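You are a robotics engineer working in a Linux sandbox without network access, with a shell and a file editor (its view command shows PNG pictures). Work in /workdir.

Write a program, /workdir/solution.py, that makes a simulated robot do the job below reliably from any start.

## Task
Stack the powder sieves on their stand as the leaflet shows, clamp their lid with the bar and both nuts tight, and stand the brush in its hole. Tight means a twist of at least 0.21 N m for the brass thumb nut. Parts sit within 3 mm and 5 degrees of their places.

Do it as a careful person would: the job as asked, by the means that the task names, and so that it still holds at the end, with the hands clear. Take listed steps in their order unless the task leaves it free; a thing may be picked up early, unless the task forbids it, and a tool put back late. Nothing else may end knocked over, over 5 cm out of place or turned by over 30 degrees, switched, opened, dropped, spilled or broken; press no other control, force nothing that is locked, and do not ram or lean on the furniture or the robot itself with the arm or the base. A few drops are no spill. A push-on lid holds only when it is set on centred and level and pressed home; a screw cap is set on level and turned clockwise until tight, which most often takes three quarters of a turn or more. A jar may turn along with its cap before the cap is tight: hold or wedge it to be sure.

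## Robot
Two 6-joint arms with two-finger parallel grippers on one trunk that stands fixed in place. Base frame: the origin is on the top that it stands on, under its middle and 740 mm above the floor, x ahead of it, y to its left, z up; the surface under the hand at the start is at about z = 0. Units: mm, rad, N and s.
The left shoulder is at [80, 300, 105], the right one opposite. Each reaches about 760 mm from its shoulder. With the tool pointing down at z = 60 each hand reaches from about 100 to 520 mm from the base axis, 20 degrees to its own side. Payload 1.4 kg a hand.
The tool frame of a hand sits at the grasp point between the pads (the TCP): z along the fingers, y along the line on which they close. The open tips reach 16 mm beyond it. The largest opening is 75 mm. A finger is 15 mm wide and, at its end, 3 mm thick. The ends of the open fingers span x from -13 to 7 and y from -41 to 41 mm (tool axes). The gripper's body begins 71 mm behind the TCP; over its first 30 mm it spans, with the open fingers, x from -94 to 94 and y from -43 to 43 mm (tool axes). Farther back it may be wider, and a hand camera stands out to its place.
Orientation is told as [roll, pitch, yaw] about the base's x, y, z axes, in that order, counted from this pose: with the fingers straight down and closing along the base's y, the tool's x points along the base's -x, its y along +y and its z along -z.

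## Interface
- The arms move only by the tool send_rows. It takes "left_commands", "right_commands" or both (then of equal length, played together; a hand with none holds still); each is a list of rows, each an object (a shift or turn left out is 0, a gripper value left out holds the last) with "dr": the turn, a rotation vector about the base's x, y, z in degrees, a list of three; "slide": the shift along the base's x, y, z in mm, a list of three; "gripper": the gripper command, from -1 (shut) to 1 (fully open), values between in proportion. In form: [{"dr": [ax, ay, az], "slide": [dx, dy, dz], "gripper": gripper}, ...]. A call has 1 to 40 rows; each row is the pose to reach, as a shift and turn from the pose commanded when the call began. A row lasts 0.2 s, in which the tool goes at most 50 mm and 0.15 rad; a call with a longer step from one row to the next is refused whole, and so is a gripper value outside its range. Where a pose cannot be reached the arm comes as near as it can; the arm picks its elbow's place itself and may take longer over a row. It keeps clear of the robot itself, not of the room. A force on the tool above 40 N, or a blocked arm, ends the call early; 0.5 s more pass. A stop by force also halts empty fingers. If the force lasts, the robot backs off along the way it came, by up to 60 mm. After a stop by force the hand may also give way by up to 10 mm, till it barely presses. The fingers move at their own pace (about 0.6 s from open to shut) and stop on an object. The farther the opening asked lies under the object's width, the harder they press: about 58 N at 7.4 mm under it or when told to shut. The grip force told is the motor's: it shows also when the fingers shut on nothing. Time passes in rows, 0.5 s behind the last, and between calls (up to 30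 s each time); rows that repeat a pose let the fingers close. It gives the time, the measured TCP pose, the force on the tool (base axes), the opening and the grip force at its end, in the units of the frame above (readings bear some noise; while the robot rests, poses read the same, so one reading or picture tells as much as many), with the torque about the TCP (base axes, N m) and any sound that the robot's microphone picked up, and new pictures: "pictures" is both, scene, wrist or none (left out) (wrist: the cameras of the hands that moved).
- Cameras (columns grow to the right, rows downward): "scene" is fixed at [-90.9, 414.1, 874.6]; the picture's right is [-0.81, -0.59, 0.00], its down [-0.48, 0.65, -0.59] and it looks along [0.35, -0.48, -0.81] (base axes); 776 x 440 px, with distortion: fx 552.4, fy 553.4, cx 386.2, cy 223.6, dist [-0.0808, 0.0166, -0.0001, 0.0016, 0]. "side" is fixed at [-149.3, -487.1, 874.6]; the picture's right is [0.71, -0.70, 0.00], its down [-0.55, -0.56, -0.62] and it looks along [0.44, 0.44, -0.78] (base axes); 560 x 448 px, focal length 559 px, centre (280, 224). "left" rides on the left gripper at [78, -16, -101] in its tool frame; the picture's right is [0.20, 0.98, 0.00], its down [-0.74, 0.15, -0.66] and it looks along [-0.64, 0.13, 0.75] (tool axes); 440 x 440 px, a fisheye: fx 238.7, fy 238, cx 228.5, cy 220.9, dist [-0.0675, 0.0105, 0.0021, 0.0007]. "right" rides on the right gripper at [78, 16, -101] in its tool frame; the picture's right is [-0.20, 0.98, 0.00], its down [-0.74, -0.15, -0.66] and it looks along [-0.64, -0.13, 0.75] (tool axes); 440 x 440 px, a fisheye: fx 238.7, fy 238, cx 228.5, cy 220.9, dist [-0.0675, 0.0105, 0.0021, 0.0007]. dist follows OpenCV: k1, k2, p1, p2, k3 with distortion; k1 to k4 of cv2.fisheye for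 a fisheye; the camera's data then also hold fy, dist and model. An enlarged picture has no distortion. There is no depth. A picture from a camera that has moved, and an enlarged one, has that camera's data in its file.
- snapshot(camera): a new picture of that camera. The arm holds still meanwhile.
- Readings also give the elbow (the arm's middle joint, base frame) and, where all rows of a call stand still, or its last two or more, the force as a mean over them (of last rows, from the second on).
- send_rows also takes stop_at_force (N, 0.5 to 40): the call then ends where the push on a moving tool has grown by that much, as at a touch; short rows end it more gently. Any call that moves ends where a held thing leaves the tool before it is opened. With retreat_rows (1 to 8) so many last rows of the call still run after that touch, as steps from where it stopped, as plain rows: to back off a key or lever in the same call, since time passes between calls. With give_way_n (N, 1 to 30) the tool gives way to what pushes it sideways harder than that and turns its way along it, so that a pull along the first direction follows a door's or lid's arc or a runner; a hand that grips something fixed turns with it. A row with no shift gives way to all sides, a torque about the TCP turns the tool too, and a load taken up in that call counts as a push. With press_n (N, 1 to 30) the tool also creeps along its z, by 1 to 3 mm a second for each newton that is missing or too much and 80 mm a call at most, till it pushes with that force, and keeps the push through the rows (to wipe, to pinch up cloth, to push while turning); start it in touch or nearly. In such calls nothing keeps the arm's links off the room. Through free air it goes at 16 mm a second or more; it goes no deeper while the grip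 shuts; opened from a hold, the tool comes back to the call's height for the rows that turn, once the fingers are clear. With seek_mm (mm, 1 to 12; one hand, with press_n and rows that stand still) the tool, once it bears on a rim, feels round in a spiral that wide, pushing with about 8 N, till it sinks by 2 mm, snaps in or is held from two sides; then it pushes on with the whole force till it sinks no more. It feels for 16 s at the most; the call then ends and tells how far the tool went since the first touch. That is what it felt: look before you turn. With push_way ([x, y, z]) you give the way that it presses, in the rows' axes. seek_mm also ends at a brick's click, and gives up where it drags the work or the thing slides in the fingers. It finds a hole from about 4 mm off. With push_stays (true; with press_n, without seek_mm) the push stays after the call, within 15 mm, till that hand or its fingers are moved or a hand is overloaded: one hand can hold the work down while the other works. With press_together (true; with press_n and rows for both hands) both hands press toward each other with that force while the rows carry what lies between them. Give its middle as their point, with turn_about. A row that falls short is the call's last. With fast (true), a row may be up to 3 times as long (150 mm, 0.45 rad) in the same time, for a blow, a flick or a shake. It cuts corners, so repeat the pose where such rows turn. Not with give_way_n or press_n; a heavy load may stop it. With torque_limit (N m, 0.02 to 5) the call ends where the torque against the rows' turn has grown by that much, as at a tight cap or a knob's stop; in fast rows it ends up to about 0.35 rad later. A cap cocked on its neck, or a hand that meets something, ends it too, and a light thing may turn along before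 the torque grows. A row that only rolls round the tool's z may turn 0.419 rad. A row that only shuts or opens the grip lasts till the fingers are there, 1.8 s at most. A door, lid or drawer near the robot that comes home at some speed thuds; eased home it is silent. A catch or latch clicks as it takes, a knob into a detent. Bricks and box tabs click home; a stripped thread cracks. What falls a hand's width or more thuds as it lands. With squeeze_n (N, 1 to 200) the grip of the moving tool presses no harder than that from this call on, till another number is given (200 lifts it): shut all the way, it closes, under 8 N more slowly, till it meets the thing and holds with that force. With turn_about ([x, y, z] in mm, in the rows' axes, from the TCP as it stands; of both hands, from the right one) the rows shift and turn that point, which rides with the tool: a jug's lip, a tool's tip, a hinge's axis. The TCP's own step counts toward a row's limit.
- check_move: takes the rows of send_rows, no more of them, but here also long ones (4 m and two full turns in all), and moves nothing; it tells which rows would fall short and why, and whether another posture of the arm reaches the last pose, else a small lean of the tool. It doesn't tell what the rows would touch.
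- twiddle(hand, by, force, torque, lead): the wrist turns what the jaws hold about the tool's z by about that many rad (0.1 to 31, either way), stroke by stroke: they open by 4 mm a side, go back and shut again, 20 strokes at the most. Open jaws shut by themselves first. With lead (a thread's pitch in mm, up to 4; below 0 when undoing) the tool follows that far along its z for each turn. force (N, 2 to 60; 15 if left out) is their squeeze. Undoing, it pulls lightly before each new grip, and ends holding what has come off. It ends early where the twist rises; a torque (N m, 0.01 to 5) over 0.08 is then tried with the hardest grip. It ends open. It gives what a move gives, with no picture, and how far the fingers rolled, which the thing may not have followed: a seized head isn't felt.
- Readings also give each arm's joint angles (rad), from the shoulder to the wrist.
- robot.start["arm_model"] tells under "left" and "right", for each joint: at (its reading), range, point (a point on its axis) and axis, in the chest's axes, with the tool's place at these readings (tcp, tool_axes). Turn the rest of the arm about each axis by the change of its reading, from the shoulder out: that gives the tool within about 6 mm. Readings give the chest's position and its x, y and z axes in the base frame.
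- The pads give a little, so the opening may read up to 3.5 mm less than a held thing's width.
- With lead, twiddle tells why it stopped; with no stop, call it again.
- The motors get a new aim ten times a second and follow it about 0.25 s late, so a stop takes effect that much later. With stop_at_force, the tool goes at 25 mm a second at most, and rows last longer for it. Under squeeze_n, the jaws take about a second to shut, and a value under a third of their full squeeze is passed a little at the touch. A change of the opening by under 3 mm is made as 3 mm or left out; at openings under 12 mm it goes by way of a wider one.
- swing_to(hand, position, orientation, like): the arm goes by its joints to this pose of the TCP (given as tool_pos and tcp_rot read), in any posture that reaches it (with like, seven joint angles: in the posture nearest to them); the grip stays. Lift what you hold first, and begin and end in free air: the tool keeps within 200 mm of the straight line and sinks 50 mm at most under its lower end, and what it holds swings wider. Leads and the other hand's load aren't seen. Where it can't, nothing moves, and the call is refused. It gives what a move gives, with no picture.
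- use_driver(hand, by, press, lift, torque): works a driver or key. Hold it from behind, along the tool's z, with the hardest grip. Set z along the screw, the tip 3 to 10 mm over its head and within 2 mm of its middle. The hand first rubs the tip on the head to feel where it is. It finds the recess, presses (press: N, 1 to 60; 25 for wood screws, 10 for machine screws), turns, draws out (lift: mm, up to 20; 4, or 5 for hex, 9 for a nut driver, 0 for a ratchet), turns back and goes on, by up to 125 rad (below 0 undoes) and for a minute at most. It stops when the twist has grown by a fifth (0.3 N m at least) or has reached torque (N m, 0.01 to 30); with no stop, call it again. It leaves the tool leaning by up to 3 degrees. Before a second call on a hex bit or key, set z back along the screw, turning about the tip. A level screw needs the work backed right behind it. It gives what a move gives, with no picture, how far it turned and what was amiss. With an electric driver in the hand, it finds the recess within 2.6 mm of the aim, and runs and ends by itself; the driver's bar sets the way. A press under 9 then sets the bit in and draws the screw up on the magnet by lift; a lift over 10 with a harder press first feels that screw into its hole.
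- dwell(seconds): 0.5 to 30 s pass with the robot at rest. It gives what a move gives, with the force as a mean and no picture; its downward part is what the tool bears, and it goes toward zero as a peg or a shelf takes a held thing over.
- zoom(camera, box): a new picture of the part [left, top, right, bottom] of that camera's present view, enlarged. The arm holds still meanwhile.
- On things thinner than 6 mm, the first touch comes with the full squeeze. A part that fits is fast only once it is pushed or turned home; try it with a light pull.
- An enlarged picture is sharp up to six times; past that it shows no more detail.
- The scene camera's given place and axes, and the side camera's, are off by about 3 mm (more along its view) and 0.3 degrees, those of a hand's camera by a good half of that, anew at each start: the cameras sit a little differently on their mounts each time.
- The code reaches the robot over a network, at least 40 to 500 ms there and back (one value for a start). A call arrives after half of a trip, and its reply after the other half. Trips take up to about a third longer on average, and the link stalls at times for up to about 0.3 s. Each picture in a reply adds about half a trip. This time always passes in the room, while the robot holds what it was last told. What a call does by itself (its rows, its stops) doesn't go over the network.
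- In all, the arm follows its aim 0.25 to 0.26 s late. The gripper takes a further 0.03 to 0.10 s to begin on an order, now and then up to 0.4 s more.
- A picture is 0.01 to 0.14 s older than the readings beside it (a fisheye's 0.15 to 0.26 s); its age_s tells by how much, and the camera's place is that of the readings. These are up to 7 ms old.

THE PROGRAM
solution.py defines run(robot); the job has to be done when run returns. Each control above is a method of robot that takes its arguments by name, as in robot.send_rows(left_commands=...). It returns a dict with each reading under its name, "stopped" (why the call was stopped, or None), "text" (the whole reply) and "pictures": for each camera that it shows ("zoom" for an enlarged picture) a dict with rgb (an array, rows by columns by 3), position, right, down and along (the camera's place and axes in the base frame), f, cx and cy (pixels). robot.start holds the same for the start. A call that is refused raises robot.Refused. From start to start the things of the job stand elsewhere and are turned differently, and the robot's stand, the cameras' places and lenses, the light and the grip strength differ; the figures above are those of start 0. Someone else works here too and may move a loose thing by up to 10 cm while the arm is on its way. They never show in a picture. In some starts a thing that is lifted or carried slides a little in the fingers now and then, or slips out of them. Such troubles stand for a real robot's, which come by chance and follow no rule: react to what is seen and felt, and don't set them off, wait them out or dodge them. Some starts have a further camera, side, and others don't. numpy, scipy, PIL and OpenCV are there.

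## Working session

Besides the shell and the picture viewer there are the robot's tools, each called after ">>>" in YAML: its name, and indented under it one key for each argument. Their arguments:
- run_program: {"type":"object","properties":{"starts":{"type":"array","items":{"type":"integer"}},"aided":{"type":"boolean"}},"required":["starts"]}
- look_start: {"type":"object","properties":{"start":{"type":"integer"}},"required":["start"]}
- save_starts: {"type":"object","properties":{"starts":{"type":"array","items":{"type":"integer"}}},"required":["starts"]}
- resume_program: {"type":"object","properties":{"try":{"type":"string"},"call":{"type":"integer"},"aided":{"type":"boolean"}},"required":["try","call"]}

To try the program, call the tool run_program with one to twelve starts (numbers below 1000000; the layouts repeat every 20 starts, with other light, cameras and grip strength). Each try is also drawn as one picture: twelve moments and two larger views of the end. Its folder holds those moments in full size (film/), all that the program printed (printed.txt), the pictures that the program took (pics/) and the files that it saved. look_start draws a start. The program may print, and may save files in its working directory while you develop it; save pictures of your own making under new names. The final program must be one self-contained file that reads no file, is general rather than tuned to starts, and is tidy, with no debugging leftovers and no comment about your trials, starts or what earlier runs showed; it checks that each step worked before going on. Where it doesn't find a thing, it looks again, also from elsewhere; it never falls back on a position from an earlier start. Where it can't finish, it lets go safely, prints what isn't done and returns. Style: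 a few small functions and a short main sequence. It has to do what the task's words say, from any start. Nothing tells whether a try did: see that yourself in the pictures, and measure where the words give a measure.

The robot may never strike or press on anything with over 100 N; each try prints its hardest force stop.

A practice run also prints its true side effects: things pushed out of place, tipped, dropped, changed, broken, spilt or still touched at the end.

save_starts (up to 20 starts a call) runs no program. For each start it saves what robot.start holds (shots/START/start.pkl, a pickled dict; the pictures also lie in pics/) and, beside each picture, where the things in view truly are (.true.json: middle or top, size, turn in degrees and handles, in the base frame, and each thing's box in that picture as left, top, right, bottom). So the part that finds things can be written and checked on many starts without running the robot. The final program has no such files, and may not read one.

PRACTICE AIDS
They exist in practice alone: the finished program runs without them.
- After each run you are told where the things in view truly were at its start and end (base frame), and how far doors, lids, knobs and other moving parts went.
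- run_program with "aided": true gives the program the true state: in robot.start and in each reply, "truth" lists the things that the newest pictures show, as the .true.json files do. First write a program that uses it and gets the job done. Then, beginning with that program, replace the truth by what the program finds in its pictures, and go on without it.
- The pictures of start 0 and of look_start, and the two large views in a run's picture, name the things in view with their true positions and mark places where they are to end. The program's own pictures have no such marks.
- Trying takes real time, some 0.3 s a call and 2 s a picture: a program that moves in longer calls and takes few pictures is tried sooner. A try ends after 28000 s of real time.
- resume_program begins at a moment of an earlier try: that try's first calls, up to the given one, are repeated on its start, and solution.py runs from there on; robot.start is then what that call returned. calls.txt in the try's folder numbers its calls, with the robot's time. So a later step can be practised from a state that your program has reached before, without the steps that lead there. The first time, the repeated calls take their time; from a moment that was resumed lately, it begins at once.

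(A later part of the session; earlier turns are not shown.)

View /workdir/runs/002_start8/film.png

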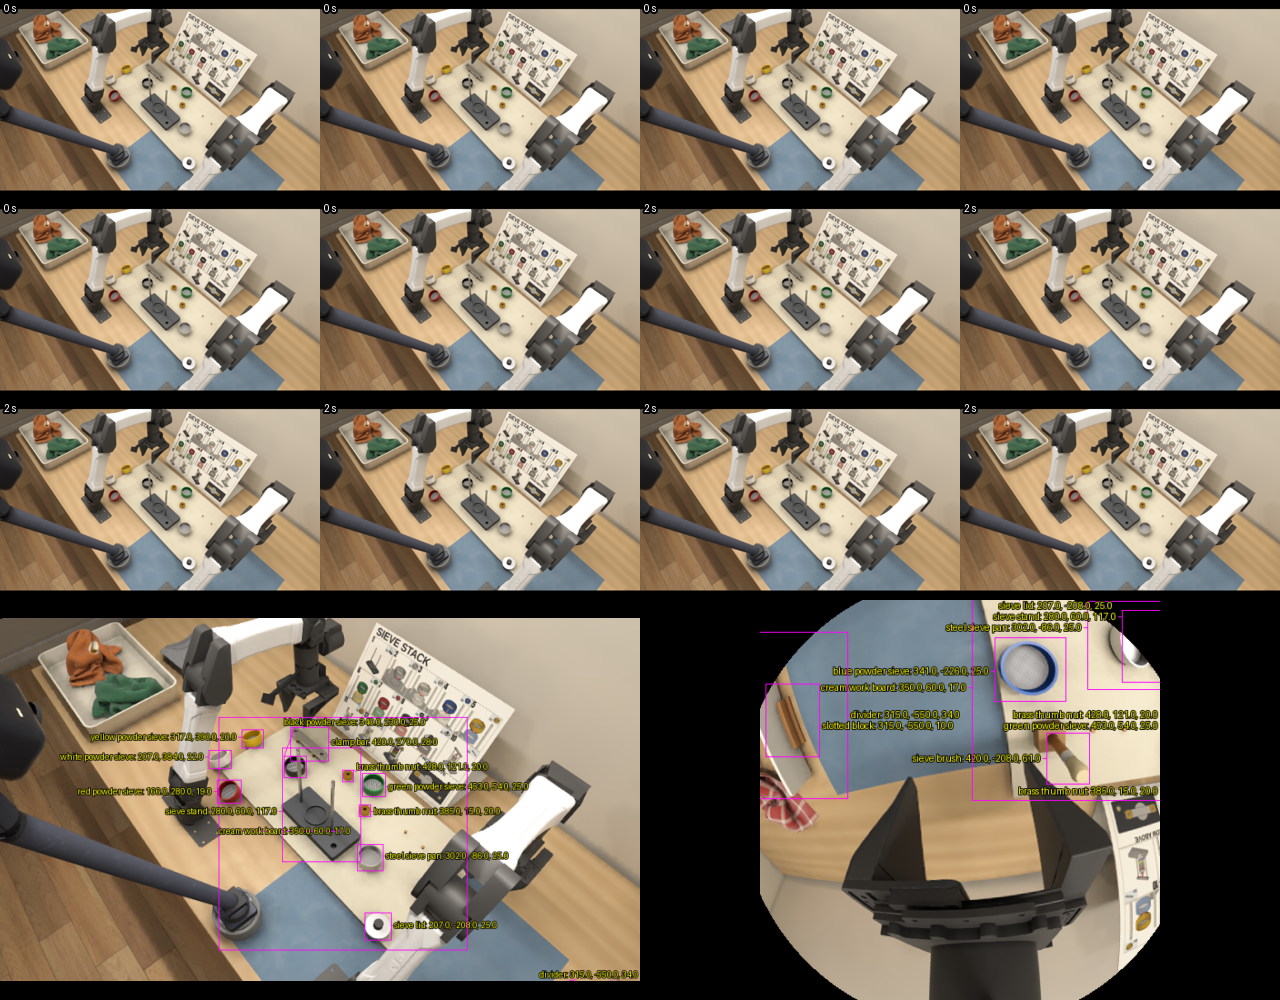

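```bash
cd /workdir; cat > mont.py <<'E'
import sys,cv2,numpy as np
def mont(ims,out,cols=3,w=None):
    ims=[cv2.imread(i) if isinstance(i,str) else i for i in ims]
    if w: ims=[cv2.resize(i,(w,int(i.shape[0]*w/i.shape[1])),interpolation=cv2.INTER_AREA if w<i.shape[1] else cv2.INTER_CUBIC) for i in ims]
    H=max(i.shape[0] for i in ims);W=max(i.shape[1] for i in ims)
    rows=(len(ims)+cols-1)//cols
    M=np.zeros((rows*H,cols*W,3),np.uint8)
    for k,i in enumerate(ims):
        M[k//cols*H:k//cols*H+i.shape[0],k%cols*W:k%cols*W+i.shape[1]]=i
    cv2.imwrite(out,M)
if __name__=='__main__':
    mont(sys.argv[4:],sys.argv[1],int(sys.argv[2]),int(sys.argv[3]) or None)
E
python3 -c "
from mont import *
ims=[cv2.imread(f'runs/002_start8/pics/{k:03d}_zoom.png')[:,140:640] for k in (1,2,3,4,6,8)]+[cv2.imread(f'runs/002_start8/pics/{k:03d}_zoom.png')[:,30:530] for k in (12,13,16)]
mont(ims,'v/a.png',3)"
```

```text
(no output)
```

View /workdir/v/a.png

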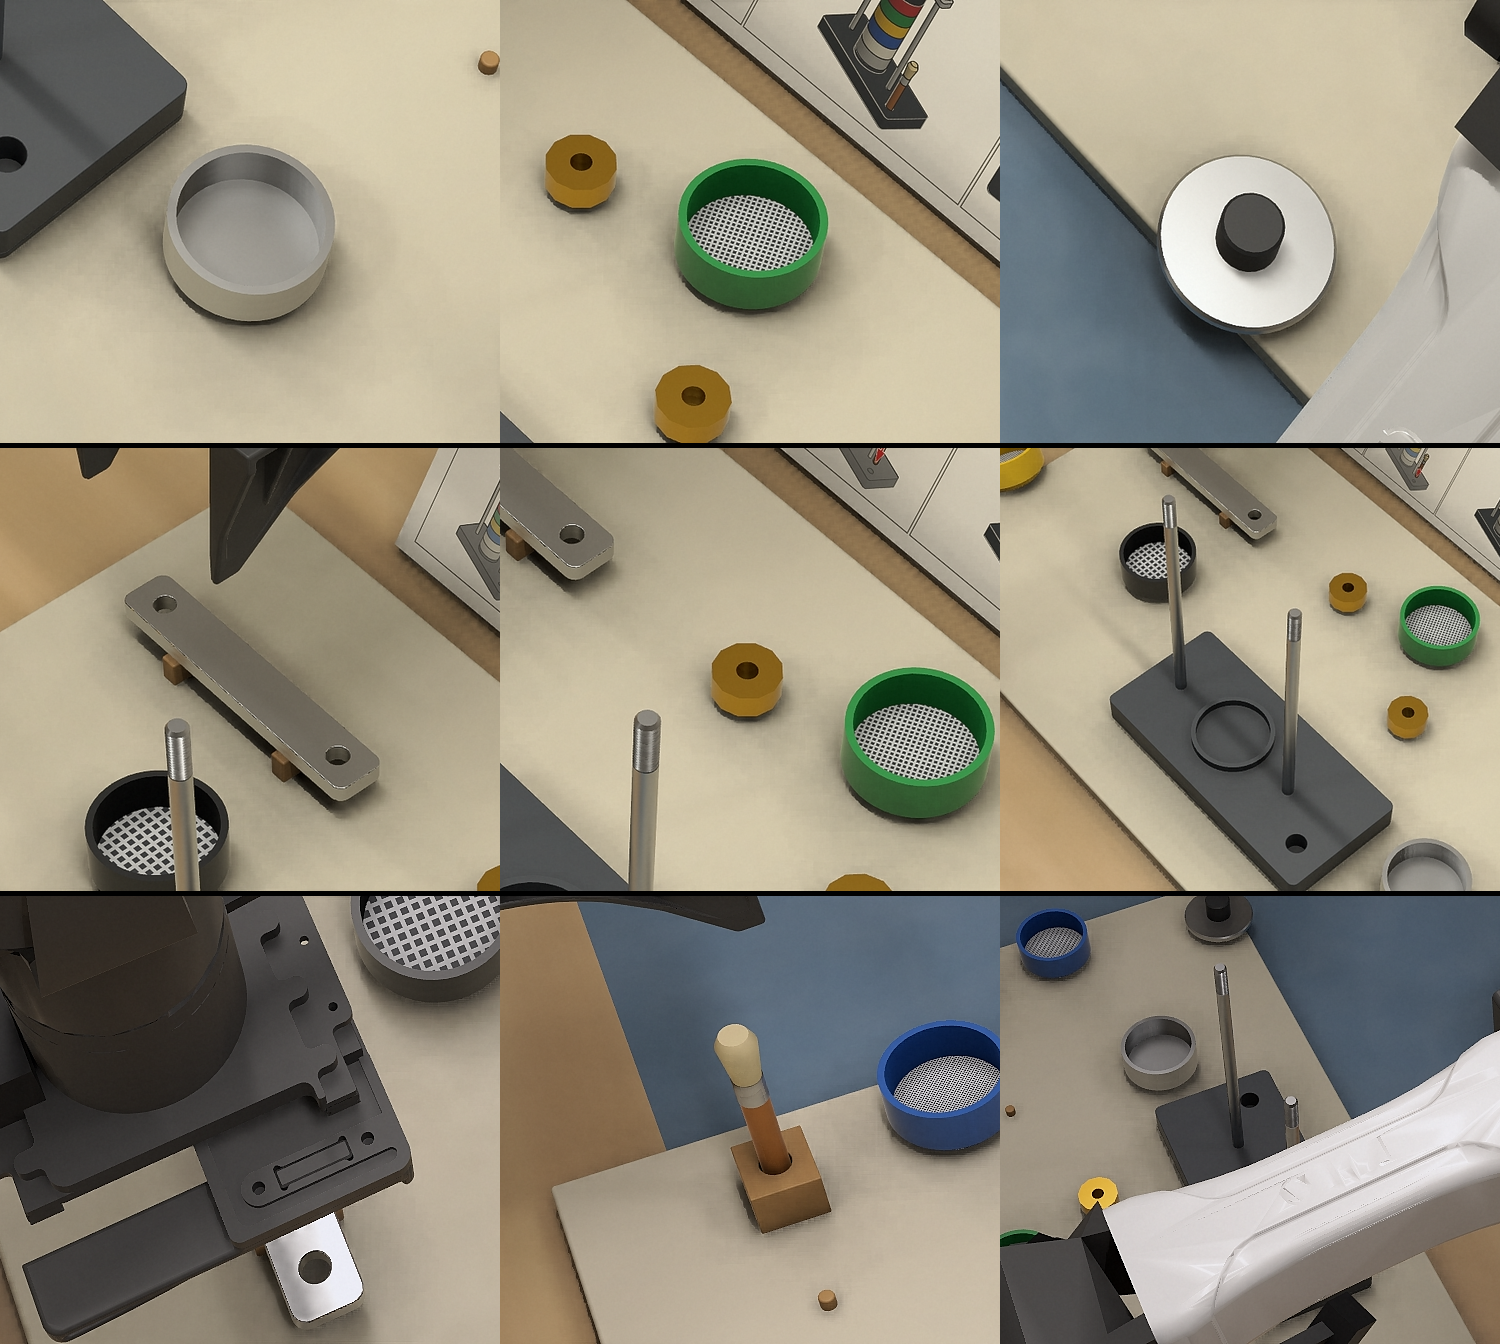

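```bash
cd /workdir; cat > solution.py <<'E'
import numpy as np, cv2
def run(robot):
    robot.zoom(camera='scene',box=[395,0,635,240])
    for x,y in [(400,0),(470,40),(535,80),(395,70),(450,110),(490,150)]:
        robot.zoom(camera='scene',box=[x-15,y,x+115,y+90])
E
```

```text
(no output)
```

>>> run_program:
  starts: [8]
  aided: true

```text
start 8: the program ran to its end; ended at 1 s after 7 calls; force stops 0; side effects: none; picture: runs/003_start8/film.png
truly, at the start (base frame, mm): steel sieve pan middle [302.0, -86.0, 25.0], turned 70.0 degrees; white powder sieve middle [207.0, 384.0, 22.0], turned 158.0 degrees; blue powder sieve middle [341.0, -226.0, 25.0], turned -42.0 degrees; yellow powder sieve middle [317.0, 390.0, 20.0], turned -93.0 degrees; green powder sieve middle [453.0, 54.0, 25.0], turned 28.0 degrees; red powder sieve middle [166.0, 280.0, 19.0], turned -71.0 degrees; black powder sieve middle [340.0, 230.0, 25.0], turned -90.0 degrees; sieve lid middle [207.0, -208.0, 25.0], turned -15.0 degrees; clamp bar middle [420.0, 270.0, 28.0], turned -90.0 degrees; sieve brush middle [420.0, -208.0, 61.0], turned -90.0 degrees; brass thumb nut middle [428.0, 121.0, 20.0], turned 94.0 degrees; brass thumb nut middle [385.0, 15.0, 20.0], turned 98.0 degrees; cream work board middle [350.0, 60.0, 17.0], turned -90.0 degrees; sieve stand middle [280.0, 60.0, 117.0], turned -90.0 degrees; divider middle [315.0, -550.0, 34.0], turned 0.0 degrees; slotted block middle [315.0, -550.0, 10.0], turned 0.0 degrees
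truly, at the end (base frame, mm): steel sieve pan middle [302.0, -86.0, 25.0], turned 70.0 degrees; white powder sieve middle [207.0, 384.0, 22.0], turned 158.0 degrees; blue powder sieve middle [341.0, -226.0, 25.0], turned -42.0 degrees; yellow powder sieve middle [317.0, 390.0, 20.0], turned -93.0 degrees; green powder sieve middle [453.0, 54.0, 25.0], turned 28.0 degrees; red powder sieve middle [166.0, 280.0, 19.0], turned -71.0 degrees; black powder sieve middle [340.0, 230.0, 25.0], turned -90.0 degrees; sieve lid middle [207.0, -208.0, 25.0], turned -15.0 degrees; clamp bar middle [420.0, 270.0, 28.0], turned -90.0 degrees; sieve brush middle [420.0, -208.0, 61.0], turned -90.0 degrees; brass thumb nut middle [428.0, 121.0, 20.0], turned 94.0 degrees; brass thumb nut middle [385.0, 15.0, 20.0], turned 98.0 degrees; cream work board middle [350.0, 60.0, 17.0], turned -90.0 degrees; sieve stand middle [280.0, 60.0, 117.0], turned -90.0 degrees; divider middle [315.0, -550.0, 34.0], turned 0.0 degrees; slotted block middle [315.0, -550.0, 10.0], turned 0.0 degrees
```

```bash
cd /workdir; ls runs; python3 -c "
from mont import *
import glob
mont(sorted(glob.glob('runs/003_start8/pics/*zoom.png'))[1:],'v/a.png',2)"
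```

```text
002_start8
003_start8
```

View /workdir/v/a.png

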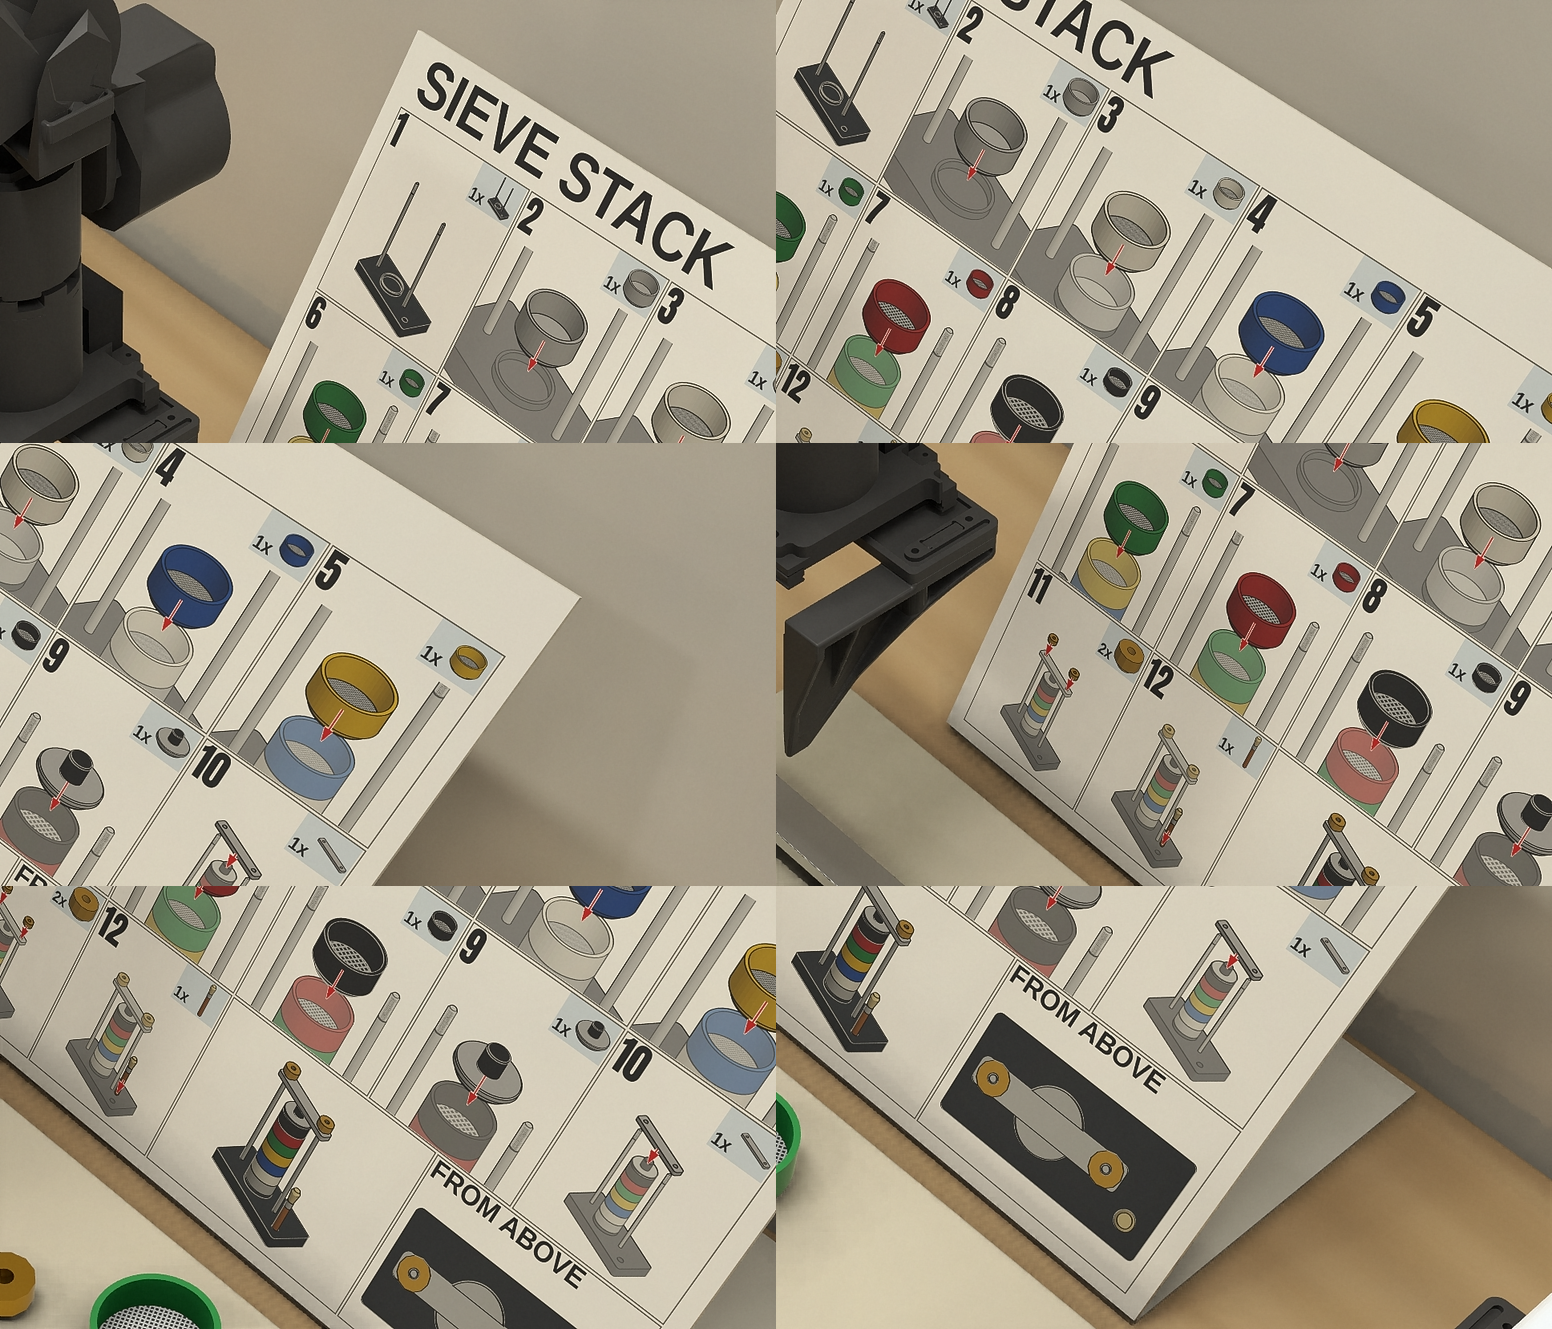

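```bash
cd /workdir
cat > kin.py <<'E'
import numpy as np, pickle
from scipy.spatial.transform import Rotation as Rot
DOWN=np.diag([-1.,1,-1])
class Arm:
    def __init__(s,start,side):
        m=start['arm_model'][side]; k=[0,1,3,4,5,6]
        s.q0=np.array(m['at'])[k]; s.lim=np.array(m['range'])[k]
        c=np.array(start['chest position'])
        s.pt=np.array(m['point'])[k]+c; s.ax=np.array(m['axis'])[k]; s.ax/=np.linalg.norm(s.ax,axis=1)[:,None]
        s.p0=np.array(m['tcp'])+c; s.R0=Rot.from_matrix(np.array(m['tool_axes']).T).as_matrix()
    def fk(s,q,full=False):
        R=np.eye(3);t=np.zeros(3);P=[];A=[]
        for a,p,d in zip(s.ax,s.pt,q-s.q0):
            P.append(R@p+t);A.append(R@a)
            r=Rot.from_rotvec(a*d).as_matrix()
            t=t+R@(p-r@p);R=R@r
        if full: return R@s.p0+t,R@s.R0,np.array(P),np.array(A)
        return R@s.p0+t,R@s.R0
    def ik(s,p,R,q=None,clip=True):
        if q is None:
            q=s.q0.copy(); az=np.arctan2(p[1]-s.pt[0][1],p[0]-s.pt[0][0]); q[0]=az*s.ax[0][2]
        for i in range(60):
            pp,RR,P,A=s.fk(q,True)
            e=np.r_[p-pp,200*Rot.from_matrix(R@RR.T).as_rotvec()]
            if np.abs(e).max()<.01: break
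            J=np.vstack([np.cross(A,pp-P).T,200*A.T])
            d=np.linalg.solve(J.T@J+25*np.eye(6),J.T@e)
            q=q+d/max(1,np.abs(d).max()/.4)
            if clip:q=np.clip(q,*s.lim.T)
        return q,np.abs(e).max()
def ori(yaw=0,pitch=0,roll=0):
    return Rot.from_euler('xyz',[roll,pitch,yaw],degrees=True).as_matrix()@DOWN
E
python3 -c "
from kin import *
np.set_printoptions(precision=2,suppress=True,linewidth=150)
s=pickle.load(open('shots/0/start.pkl','rb'))
a=Arm(s,'left')
print(a.lim.T)
# pitch<0: tip points outward(+x)
for (x,y) in [(280,110),(280,10),(280,-90),(230,-90),(230,110)]:
  print(x,y)
  for z in (45,130,180,205,235,260):
    az=np.degrees(np.arctan2(y-300,x-60))
    out=[]
    for yaw in (az,0,-90):
      for lean in range(0,90,2):
        q,e=a.ik(np.array([x,y,z]),ori(yaw,-lean),clip=False)
        if e<.1 and (q>a.lim[:,0]).all() and (q<a.lim[:,1]).all(): break
      out.append((int(yaw),lean))
    print('  z',z,out,q)
"
```

```text
[[-2.58 -1.54  0.03 -1.54  0.03 -2.06]
 [ 3.02  2.06  3.05  1.54  3.11  2.06]]
280 110
  z 45 [(-40, 0), (0, 0), (-90, 0)] [ 0.82  0.23  1.89  1.02  1.57 -0.75]
  z 130 [(-40, 0), (0, 0), (-90, 0)] [ 0.82  0.19  1.6   1.35  1.57 -0.75]
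  z 180 [(-40, 2), (0, 2), (-90, 2)] [ 0.8   0.19  1.39  1.54  1.55 -0.77]
  z 205 [(-40, 8), (0, 10), (-90, 12)] [ 0.73  0.1   1.37  1.52  1.42 -0.83]
  z 235 [(-40, 16), (0, 20), (-90, 22)] [ 0.65  0.04  1.32  1.54  1.27 -0.88]
  z 260 [(-40, 20), (0, 28), (-90, 32)] [ 0.56 -0.01  1.3   1.53  1.11 -0.93]
280 10
  z 45 [(-52, 0), (0, 0), (-90, 0)] [ 0.99  0.52  1.48  1.14  1.57 -0.58]
  z 130 [(-52, 0), (0, 0), (-90, 0)] [ 0.99  0.52  1.15  1.47  1.57 -0.58]
  z 180 [(-52, 8), (0, 10), (-90, 10)] [ 0.94  0.41  1.09  1.5   1.47 -0.62]
  z 205 [(-52, 14), (0, 20), (-90, 16)] [ 0.92  0.35  1.06  1.5   1.4  -0.64]
  z 235 [(-52, 18), (0, 30), (-90, 22)] [ 0.88  0.32  0.99  1.53  1.33 -0.65]
  z 260 [(-52, 24), (0, 38), (-90, 28)] [ 0.85  0.29  0.94  1.53  1.26 -0.66]
280 -90
  z 45 [(-60, 0), (0, 0), (-90, 0)] [ 1.1   0.96  0.74  1.44  1.57 -0.47]
  z 130 [(-60, 10), (0, 14), (-90, 12)] [ 1.07  0.76  0.74  1.46  1.47 -0.5 ]
  z 180 [(-60, 18), (0, 30), (-90, 20)] [ 1.04  0.68  0.67  1.48  1.4  -0.5 ]
  z 205 [(-60, 22), (0, 38), (-90, 24)] [ 1.03  0.66  0.61  1.51  1.36 -0.51]
  z 235 [(-60, 28), (0, 48), (-90, 30)] [ 1.    0.61  0.58  1.49  1.3  -0.5 ]
  z 260 [(-60, 32), (0, 56), (-90, 36)] [ 0.98  0.54  0.63  1.43  1.24 -0.5 ]
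230 -90
  z 45 [(-66, 0), (0, 0), (-90, 0)] [ 1.2   0.82  0.98  1.33  1.57 -0.37]
  z 130 [(-66, 8), (0, 8), (-90, 8)] [ 1.18  0.71  0.82  1.48  1.52 -0.39]
  z 180 [(-66, 16), (0, 30), (-90, 16)] [ 1.16  0.62  0.77  1.5   1.46 -0.4 ]
  z 205 [(-66, 20), (0, 42), (-90, 20)] [ 1.14  0.59  0.71  1.52  1.43 -0.4 ]
  z 235 [(-66, 24), (0, 56), (-90, 26)] [ 1.13  0.54  0.69  1.5   1.38 -0.4 ]
  z 260 [(-66, 30), (0, 68), (-90, 32)] [ 1.11  0.47  0.71  1.45  1.33 -0.4 ]
230 110
  z 45 [(-48, 0), (0, 0), (-90, 0)] [ 0.94  0.12  2.03  1.    1.57 -0.63]
  z 130 [(-48, 0), (0, 0), (-90, 0)] [ 0.94  0.06  1.74  1.34  1.57 -0.63]
  z 180 [(-48, 2), (0, 2), (-90, 2)] [ 0.93  0.06  1.54  1.52  1.55 -0.64]
  z 205 [(-48, 8), (0, 10), (-90, 10)] [ 0.88 -0.01  1.5   1.52  1.46 -0.69]
  z 235 [(-48, 16), (0, 24), (-90, 20)] [ 0.8  -0.08  1.44  1.53  1.33 -0.74]
  z 260 [(-48, 20), (0, 34), (-90, 28)] [ 0.73 -0.13  1.39  1.53  1.21 -0.78]
```

```bash
cd /workdir
cat > common.py <<'E'
import numpy as np, cv2, pickle, time
from scipy.spatial.transform import Rotation as Rot
np.set_printoptions(precision=2,suppress=True,linewidth=170)
DOWN=np.diag([-1.,1,-1])
def ori(yaw=0,pitch=0,roll=0):
    return Rot.from_euler('xyz',[roll,pitch,yaw],degrees=True).as_matrix()@DOWN
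def rv(R): return Rot.from_matrix(R).as_rotvec()
class Hand:
    def __init__(s,robot,side):
        s.robot,s.side=robot,side; s.take(robot.start); s.cp,s.cR=s.p.copy(),s.R.copy(); s.log=[]
    def take(s,r):
        s.r=r; s.p=np.array(r[s.side+'_tool_pos'],float); s.R=Rot.from_euler('xyz',r[s.side+'_tcp_rot']).as_matrix()@DOWN
        s.q=np.array(r[s.side+'_joint angles'])[[0,1,3,4,5,6]]; s.F=np.array(r[s.side+'_contact_force']); s.M=np.array(r[s.side+'_moment']); s.gap=r[s.side+'_finger_gap']
    def go(s,p=None,R=None,grip=None,step=35,hold=1,**kw):
        p=s.cp if p is None else np.array(p,float); R=s.cR if R is None else R
        d=p-s.cp; w=rv(R@s.cR.T)
        n=int(max(1,np.ceil(np.linalg.norm(d)/step),np.ceil(np.linalg.norm(w)/.13)))
        rows=[dict(slide=list(d*min(k,n)/n),dr=list(np.degrees(w)*min(k,n)/n)) for k in range(1,n+1+hold)]
        if grip is not None: rows[0]['gripper']=grip
        r=s.robot.send_rows(**{s.side+'_commands':rows},**kw); s.take(r); s.cp,s.cR=p,R
        print(s.side,'cmd',p,'err',s.p-p,np.degrees(rv(s.R@R.T)),'F',s.F,'M',s.M,'gap',s.gap,'q',s.q,r['stopped'])
        return r
def proj(c,p):
    d=np.array(p,float)-c['position']
    x,y,z=d@c['right'],d@c['down'],d@c['along']
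    k=c.get('dist')
    if c.get('model')=='fisheye':
        r=np.hypot(x,y);t=np.arctan2(r,z);s=t*(1+k[0]*t**2+k[1]*t**4+k[2]*t**6+k[3]*t**8)/np.maximum(r,1e-9);x,y=x*s,y*s
    else:
        x,y=x/z,y/z
        if k is not None:
            r=x*x+y*y; s=1+k[0]*r+k[1]*r*r; x,y=x*s+2*k[2]*x*y+k[3]*(r+2*x*x),y*s+k[2]*(r+2*y*y)+2*k[3]*x*y
    return np.stack([c['cx']+c['f']*x,c['cy']+c.get('fy',c['f'])*y],-1)
def zoom_at(robot,name,c,p,rad):
    u=proj(c,p); h=c['f']*rad/np.linalg.norm(np.array(p)-c['position'])
    H,W=c['rgb'].shape[:2]
    box=[int(max(0,u[0]-h)),int(max(0,u[1]-h)),int(min(W,u[0]+h)),int(min(H,u[1]+h))]
    try: return robot.zoom(camera=name,box=box)
    except robot.Refused as e: print('refused',e)
E
cat > exp.py <<'E'
def run(robot):
    L,R=Hand(robot,'left'),Hand(robot,'right'); LOG=[]
    sc=robot.start['pictures']['scene']
    # gripper views
    L.go([400,300,200],ori(0,-25)); R.go([400,-300,200],ori(0,-25))
    r=L.go([430,150,170],ori(-30,-20),pictures='wrist'); print(r['text'])
    zoom_at(robot,'scene',sc,[440,150,220],110)
    L.go(R=ori(50,-20)); zoom_at(robot,'scene',sc,[440,150,220],110)
    L.go([400,200,200],ori(-30,-20))
    L.go([400,200,200],ori(-90,-20))
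    for p,o in [([250,200,250],(-50,-35)),([240,130,270],(-50,-35)),([200,100,260],(-30,-45)),([270,110,260],(-80,-35)),([300,150,260],(-110,-40)),([180,130,150],(-30,-20)),([180,130,150],(-60,-10)),([170,130,100],(-45,-20))]:
        r=L.go(p,ori(*o),pictures='wrist',hold=2); LOG.append(r)
        c=r['pictures']['left']
        z=robot.zoom(camera='left',box=[110,20,350,260]); LOG.append(z)
    print(z['text'],{k:v for k,v in z['pictures']['zoom'].items() if k!='rgb'})
    pickle.dump(LOG,open('log.pkl','wb'))
E
cat common.py exp.py > solution.py
```

```text
(no output)
```

>>> run_program:
  starts: [8]
  aided: true

```text
start 8: the program ran to its end; ended at 32 s after 24 calls; force stops 0; side effects: none; picture: runs/004_start8/film.png
truly, at the start (base frame, mm): steel sieve pan middle [302.0, -86.0, 25.0], turned 70.0 degrees; white powder sieve middle [207.0, 384.0, 22.0], turned 158.0 degrees; blue powder sieve middle [341.0, -226.0, 25.0], turned -42.0 degrees; yellow powder sieve middle [317.0, 390.0, 20.0], turned -93.0 degrees; green powder sieve middle [453.0, 54.0, 25.0], turned 28.0 degrees; red powder sieve middle [166.0, 280.0, 19.0], turned -71.0 degrees; black powder sieve middle [340.0, 230.0, 25.0], turned -90.0 degrees; sieve lid middle [207.0, -208.0, 25.0], turned -15.0 degrees; clamp bar middle [420.0, 270.0, 28.0], turned -90.0 degrees; sieve brush middle [420.0, -208.0, 61.0], turned -90.0 degrees; brass thumb nut middle [428.0, 121.0, 20.0], turned 94.0 degrees; brass thumb nut middle [385.0, 15.0, 20.0], turned 98.0 degrees; cream work board middle [350.0, 60.0, 17.0], turned -90.0 degrees; sieve stand middle [280.0, 60.0, 117.0], turned -90.0 degrees; divider middle [315.0, -550.0, 34.0], turned 0.0 degrees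; slotted block middle [315.0, -550.0, 10.0], turned 0.0 degrees
truly, at the end (base frame, mm): steel sieve pan middle [302.0, -86.0, 25.0], turned 70.0 degrees; white powder sieve middle [207.0, 384.0, 22.0], turned 158.0 degrees; blue powder sieve middle [341.0, -226.0, 25.0], turned -42.0 degrees; yellow powder sieve middle [317.0, 390.0, 20.0], turned -93.0 degrees; green powder sieve middle [453.0, 54.0, 25.0], turned 28.0 degrees; red powder sieve middle [166.0, 280.0, 19.0], turned -71.0 degrees; black powder sieve middle [340.0, 230.0, 25.0], turned -90.0 degrees; sieve lid middle [207.0, -208.0, 25.0], turned -15.0 degrees; clamp bar middle [420.0, 270.0, 28.0], turned -90.0 degrees; sieve brush middle [420.0, -208.0, 61.0], turned -90.0 degrees; brass thumb nut middle [428.0, 121.0, 20.0], turned 94.0 degrees; brass thumb nut middle [385.0, 15.0, 20.0], turned 98.0 degrees; sieve stand middle [280.0, 60.0, 117.0], turned -90.0 degrees; cream work board middle [350.0, 60.0, 17.0], turned -90.0 degrees; divider middle [315.0, -550.0, 34.0], turned 0.0 degrees; slotted block middle [315.0, -550.0, 10.0], turned 0.0 degrees
ght_tool_pos: [397.3, -297.1, 197.7]
right_tcp_rot: [0.007, -0.422, -0.005]
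right_contact_force: [2.2, -0.3, 0.9]
right_moment: [0.01, 0.05, -0.02]
right_finger_gap: 75.0
right_grasp_force: 0.1
right_joint angles: [0.007, 0.059, 0.0, 1.485, 1.176, 1.567, 0.01]
right_elbow: [96.0, -300.1, 369.1]
left joints allow a turn about the tool's z of: [1.92, -2.269]
chest position: [-0.0, -0.1, 105.2]
chest axes: [[1.0, 0.0, 0.0], [0.0, 1.0, 0.0], [0.0, 0.0, 1.0]]
left cmd [430. 150. 170.] err [ 0.4 -0.3 -1.2] [-0.48 -0.3  -0.58] F [-2.   1.4 -0.2] M [-0.05 -0.03 -0.05] gap 75.0 q [0.42 0.49 1.01 1.52 1.9  1.26] None
left cmd [400. 200. 200.] err [ 2.8  0.9 -2.3] [ 0.13 -0.2   1.14] F [ 1.6 -1.2 -0.4] M [ 0.02 -0.05  0.03] gap 75.0 q [ 0.27  0.21  1.29  1.29  1.5  -0.22] None
left cmd [400. 200. 200.] err [ 1.3 -0.3 -0.9] [ 0.18 -0.91  8.63] F [-0.8 -1.2  1.7] M [ 0.07 -0.03  0.04] gap 75.0 q [ 0.25  0.3   1.16  1.52  1.26 -1.15] None
left cmd [250. 200. 250.] err [-2.5 -0.2 -3.2] [-1.18  1.61  7.14] F [ 0.9 -0.2  0.3] M [-0.02  0.05 -0.07] gap 75.0 q [ 0.36 -0.46  1.73  1.31  1.33 -0.3 ] None
left cmd [240. 130. 270.] err [-4.4 -1.3 -2.8] [-1.16  1.43  7.12] F [-0.9  0.  -0.9] M [ 0.02  0.04 -0.08] gap 75.0 q [ 0.75 -0.34  1.58  1.29  1.55  0.02] None
left cmd [200. 100. 260.] err [-4.4  1.7 -3.5] [-1.99  1.8   6.55] F [ 0.1 -2.3  2.6] M [ 0.08  0.08 -0.03] gap 75.0 q [ 1.21 -0.44  1.75  1.22  2.07  0.65] None
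left cmd [270. 110. 260.] err [ 1.6 -0.5 -2.6] [-0.59  1.11  8.32] F [-3.1  1.5 -4.4] M [-0.01 -0.08  0.03] gap 75.0 q [ 0.59 -0.16  1.49  1.31  1.2  -0.55] None
left cmd [300. 150. 260.] err [-11.2 -17.7  -4.4] [ 2.74  1.5  21.4 ] F [-3.4 -0.1 -3.8] M [ 0.03 -0.02  0.07] gap 75.0 q [ 0.41 -0.04  1.38  1.52  0.97 -1.03] None
left cmd [180. 130. 150.] err [-14.9 -19.8  -2.7] [ 4.19 -0.73 19.67] F [0.2 0.9 2.1] M [-0.07  0.03 -0.05] gap 75.0 q [ 1.15 -0.24  1.93  1.31  1.89  0.93] None
left cmd [180. 130. 150.] err [-11.7 -19.2  -3.8] [ 5.28 -6.81 19.67] F [ 0.2  0.3 -1.1] M [-0.04 -0.05  0.02] gap 75.0 q [ 1.13 -0.15  1.87  1.32  1.78  0.41] None
left cmd [170. 130. 100.] err [-13.7 -17.9  -4.4] [ 5.01 -1.79 19.66] F [ 1.4 -2.9  2.4] M [ 0.02  0.08 -0.06] gap 75.0 q [ 1.19 -0.28  2.17  1.07  1.85  0.7 ] None
1.05 times; it has an f, cx and cy of its own {'position': array([ 50.8, 137.7, 165.5]), 'right': array([0.25, 0.97, 0.02]), 'down': array([ 0.48, -0.14,  0.87]), 'along': array([ 0.84, -0.2 , -0.5 ]), 'f': 251.0, 'cx': 215.9, 'cy': 382.1, 'age_s': 0.206}
```

```bash
cd /workdir; head -c 1500 runs/004_start8/printed.txt; ls runs/004_start8/pics | grep png | tr '\n' ' '; python3 -c "
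from mont import *
import glob
f=sorted(glob.glob('runs/004_start8/pics/*zoom.png'))
g=sorted(glob.glob('runs/004_start8/pics/*left.png'))
mont([cv2.imread(x)[:,130:650] for x in f[:2]]+[g[2],g[3],g[5],f[3]],'v/a.png',3)"
```

```text
left cmd [400. 300. 200.] err [-2.1 -1.8  0.1] [-0.47  0.93  0.19] F [3.9 0.3 2.3] M [-0.05  0.07  0.01] gap 75.0 q [0.   0.07 1.47 1.19 1.57 0.01] None
right cmd [ 400. -300.  200.] err [-3.1  3.1 -2.4] [ 0.47  0.99 -0.07] F [2.7 0.6 2.2] M [ 0.05  0.08 -0.03] gap 75.0 q [0.01 0.06 1.49 1.18 1.57 0.01] None
left cmd [430. 150. 170.] err [-0.4  0.2 -0.7] [ 0.04 -0.48  0.71] F [-5.5  1.7 -3. ] M [ 0.   -0.07  0.04] gap 75.0 q [ 0.38  0.35  1.23  1.2   1.53 -0.12] None
clock: 5.0
left_tool_pos: [429.6, 150.2, 169.3]
left_tcp_rot: [0.005, -0.356, -0.513]
left_contact_force: [-5.5, 1.7, -3.0]
left_moment: [0.0, -0.07, 0.04]
left_finger_gap: 75.0
left_grasp_force: 0.0
left_joint angles: [0.382, 0.351, 0.0, 1.232, 1.204, 1.531, -0.124]
left_elbow: [162.9, 259.3, 353.0]
right_tool_pos: [397.3, -297.1, 197.7]
right_tcp_rot: [0.007, -0.422, -0.005]
right_contact_force: [2.2, -0.3, 0.9]
right_moment: [0.01, 0.05, -0.02]
right_finger_gap: 75.0
right_grasp_force: 0.1
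right_joint angles: [0.007, 0.059, 0.0, 1.485, 1.176, 1.567, 0.01]
right_elbow: [96.0, -300.1, 369.1]
left joints allow a turn about the tool's z of: [1.92, -2.269]
chest position: [-0.0, -0.1, 105.2]
chest axes: [[1.0, 0.0, 0.0], [0.0, 1.0, 0.0], [0.0, 0.0, 1.0]]
left cmd [430. 150. 170.] err [ 0.4 -0.3 -1.2] [-0.48 -0.3  -0.58] F [-2.   1.4 -0.2] M [-0.05 -0.03 -0.05] gap 75.0 q [0.42 0.49 1.01 1.52 1.9  1.26] None
left cmd [400. 200. 200.] err [ 2.8  0.9 -2.3] [ 0.13 -0.2   1.14] F [ 1.6 -1.2 -0.4] M [ 0.02 -0.05  0.03] g000_left.png 000_right.png 000_scene.png 000_side.png 003_left.png 005_zoom.png 007_zoom.png 011_left.png 012_zoom.png 013_left.png 015_zoom.png 016_left.png 017_zoom.png 018_left.png 019_zoom.png 020_left.png 022_zoom.png 023_left.png 024_zoom.png 025_left.png 027_zoom.png 028_left.png 029_zoom.png 
```

View /workdir/v/a.png

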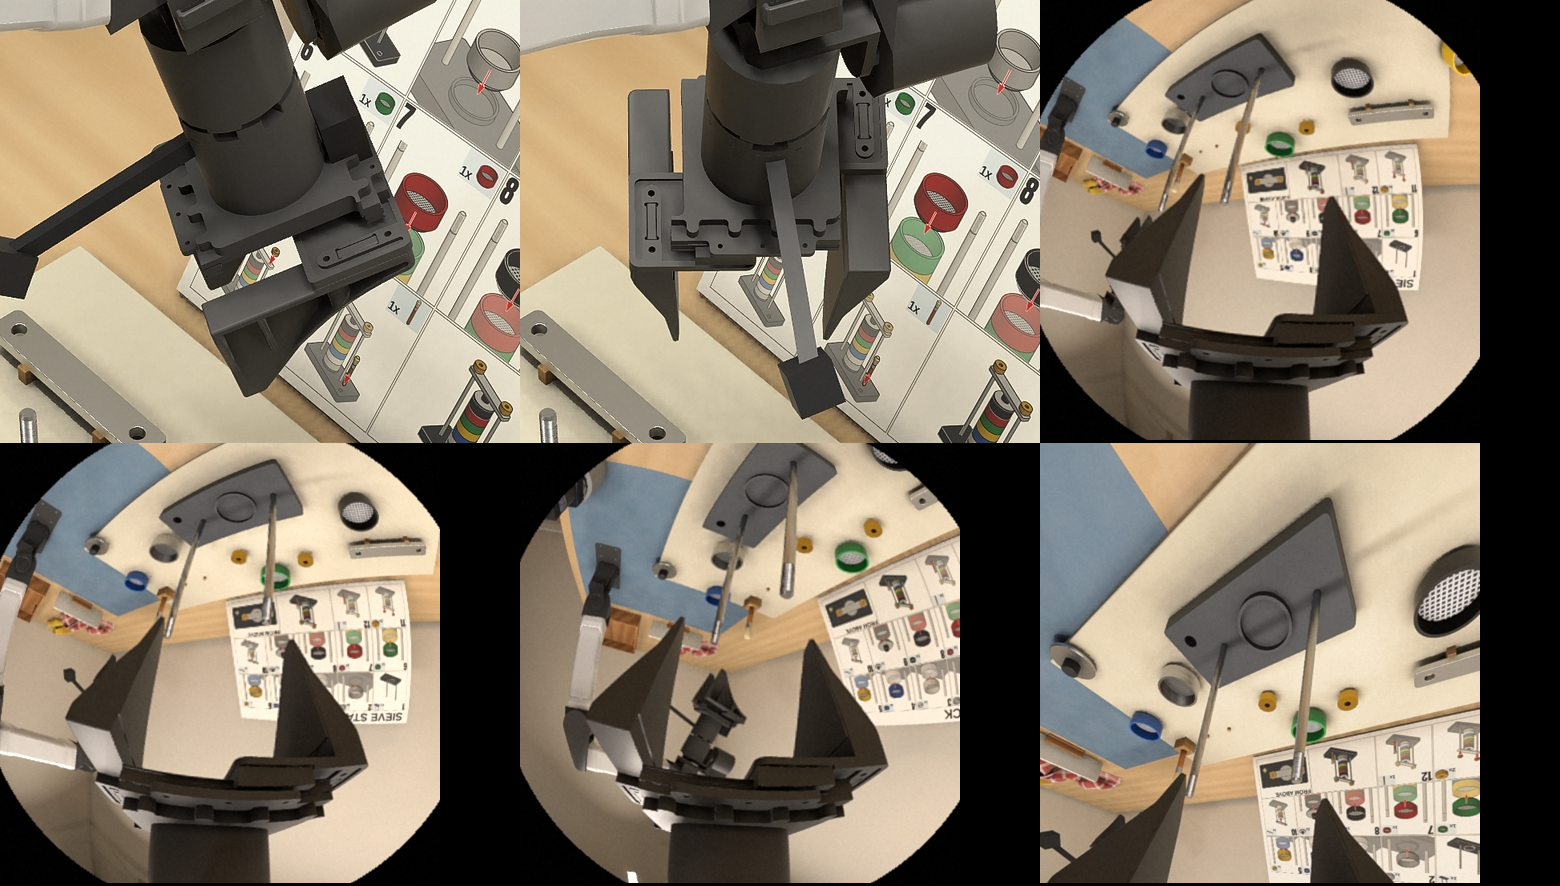

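```bash
cd /workdir; cat > ana.py <<'E'
from common import *
import json,glob
def load(path):
    c=json.load(open(path.replace('.png','.json')))
    for k in('position','right','down','along','dist'):
        if k in c: c[k]=np.array(c[k],float)
    c['rgb']=cv2.imread(path)[:,:,::-1].copy(); return c
def circ(c,r,n=90):
    t=np.linspace(0,2*np.pi,n+1); return np.array(c)+r*np.c_[np.cos(t),np.sin(t),0*t]
def draw(c,polys,s=2,crop=None,col=(255,0,255)):
    im=cv2.resize(c['rgb'][:,:,::-1],None,fx=s,fy=s,interpolation=cv2.INTER_CUBIC).copy()
    for P in polys:
        u=(proj(c,P)+.5)*s-.5
        for p in u: cv2.circle(im,(int(p[0]*16),int(p[1]*16)),12,col,-1,cv2.LINE_AA,4)
    if crop: im=im[crop[1]*s:crop[3]*s,crop[0]*s:crop[2]*s]
    return im
def ray(c,u):
    d=c['along']+c['right']*(u[0]-c['cx'])/c['f']+c['down']*(u[1]-c['cy'])/c['f']; return d
def onz(c,u,z):
    d=ray(c,u); return c['position']+d*(z-c['position'][2])/d[2]
E
python3 -c "
from ana import *
c=load('runs/002_start8/pics/008_zoom.png')
cv2.imwrite('v/a.png',draw(c,[],3,[230,30,560,443]))
"
```

```text
(no output)
```

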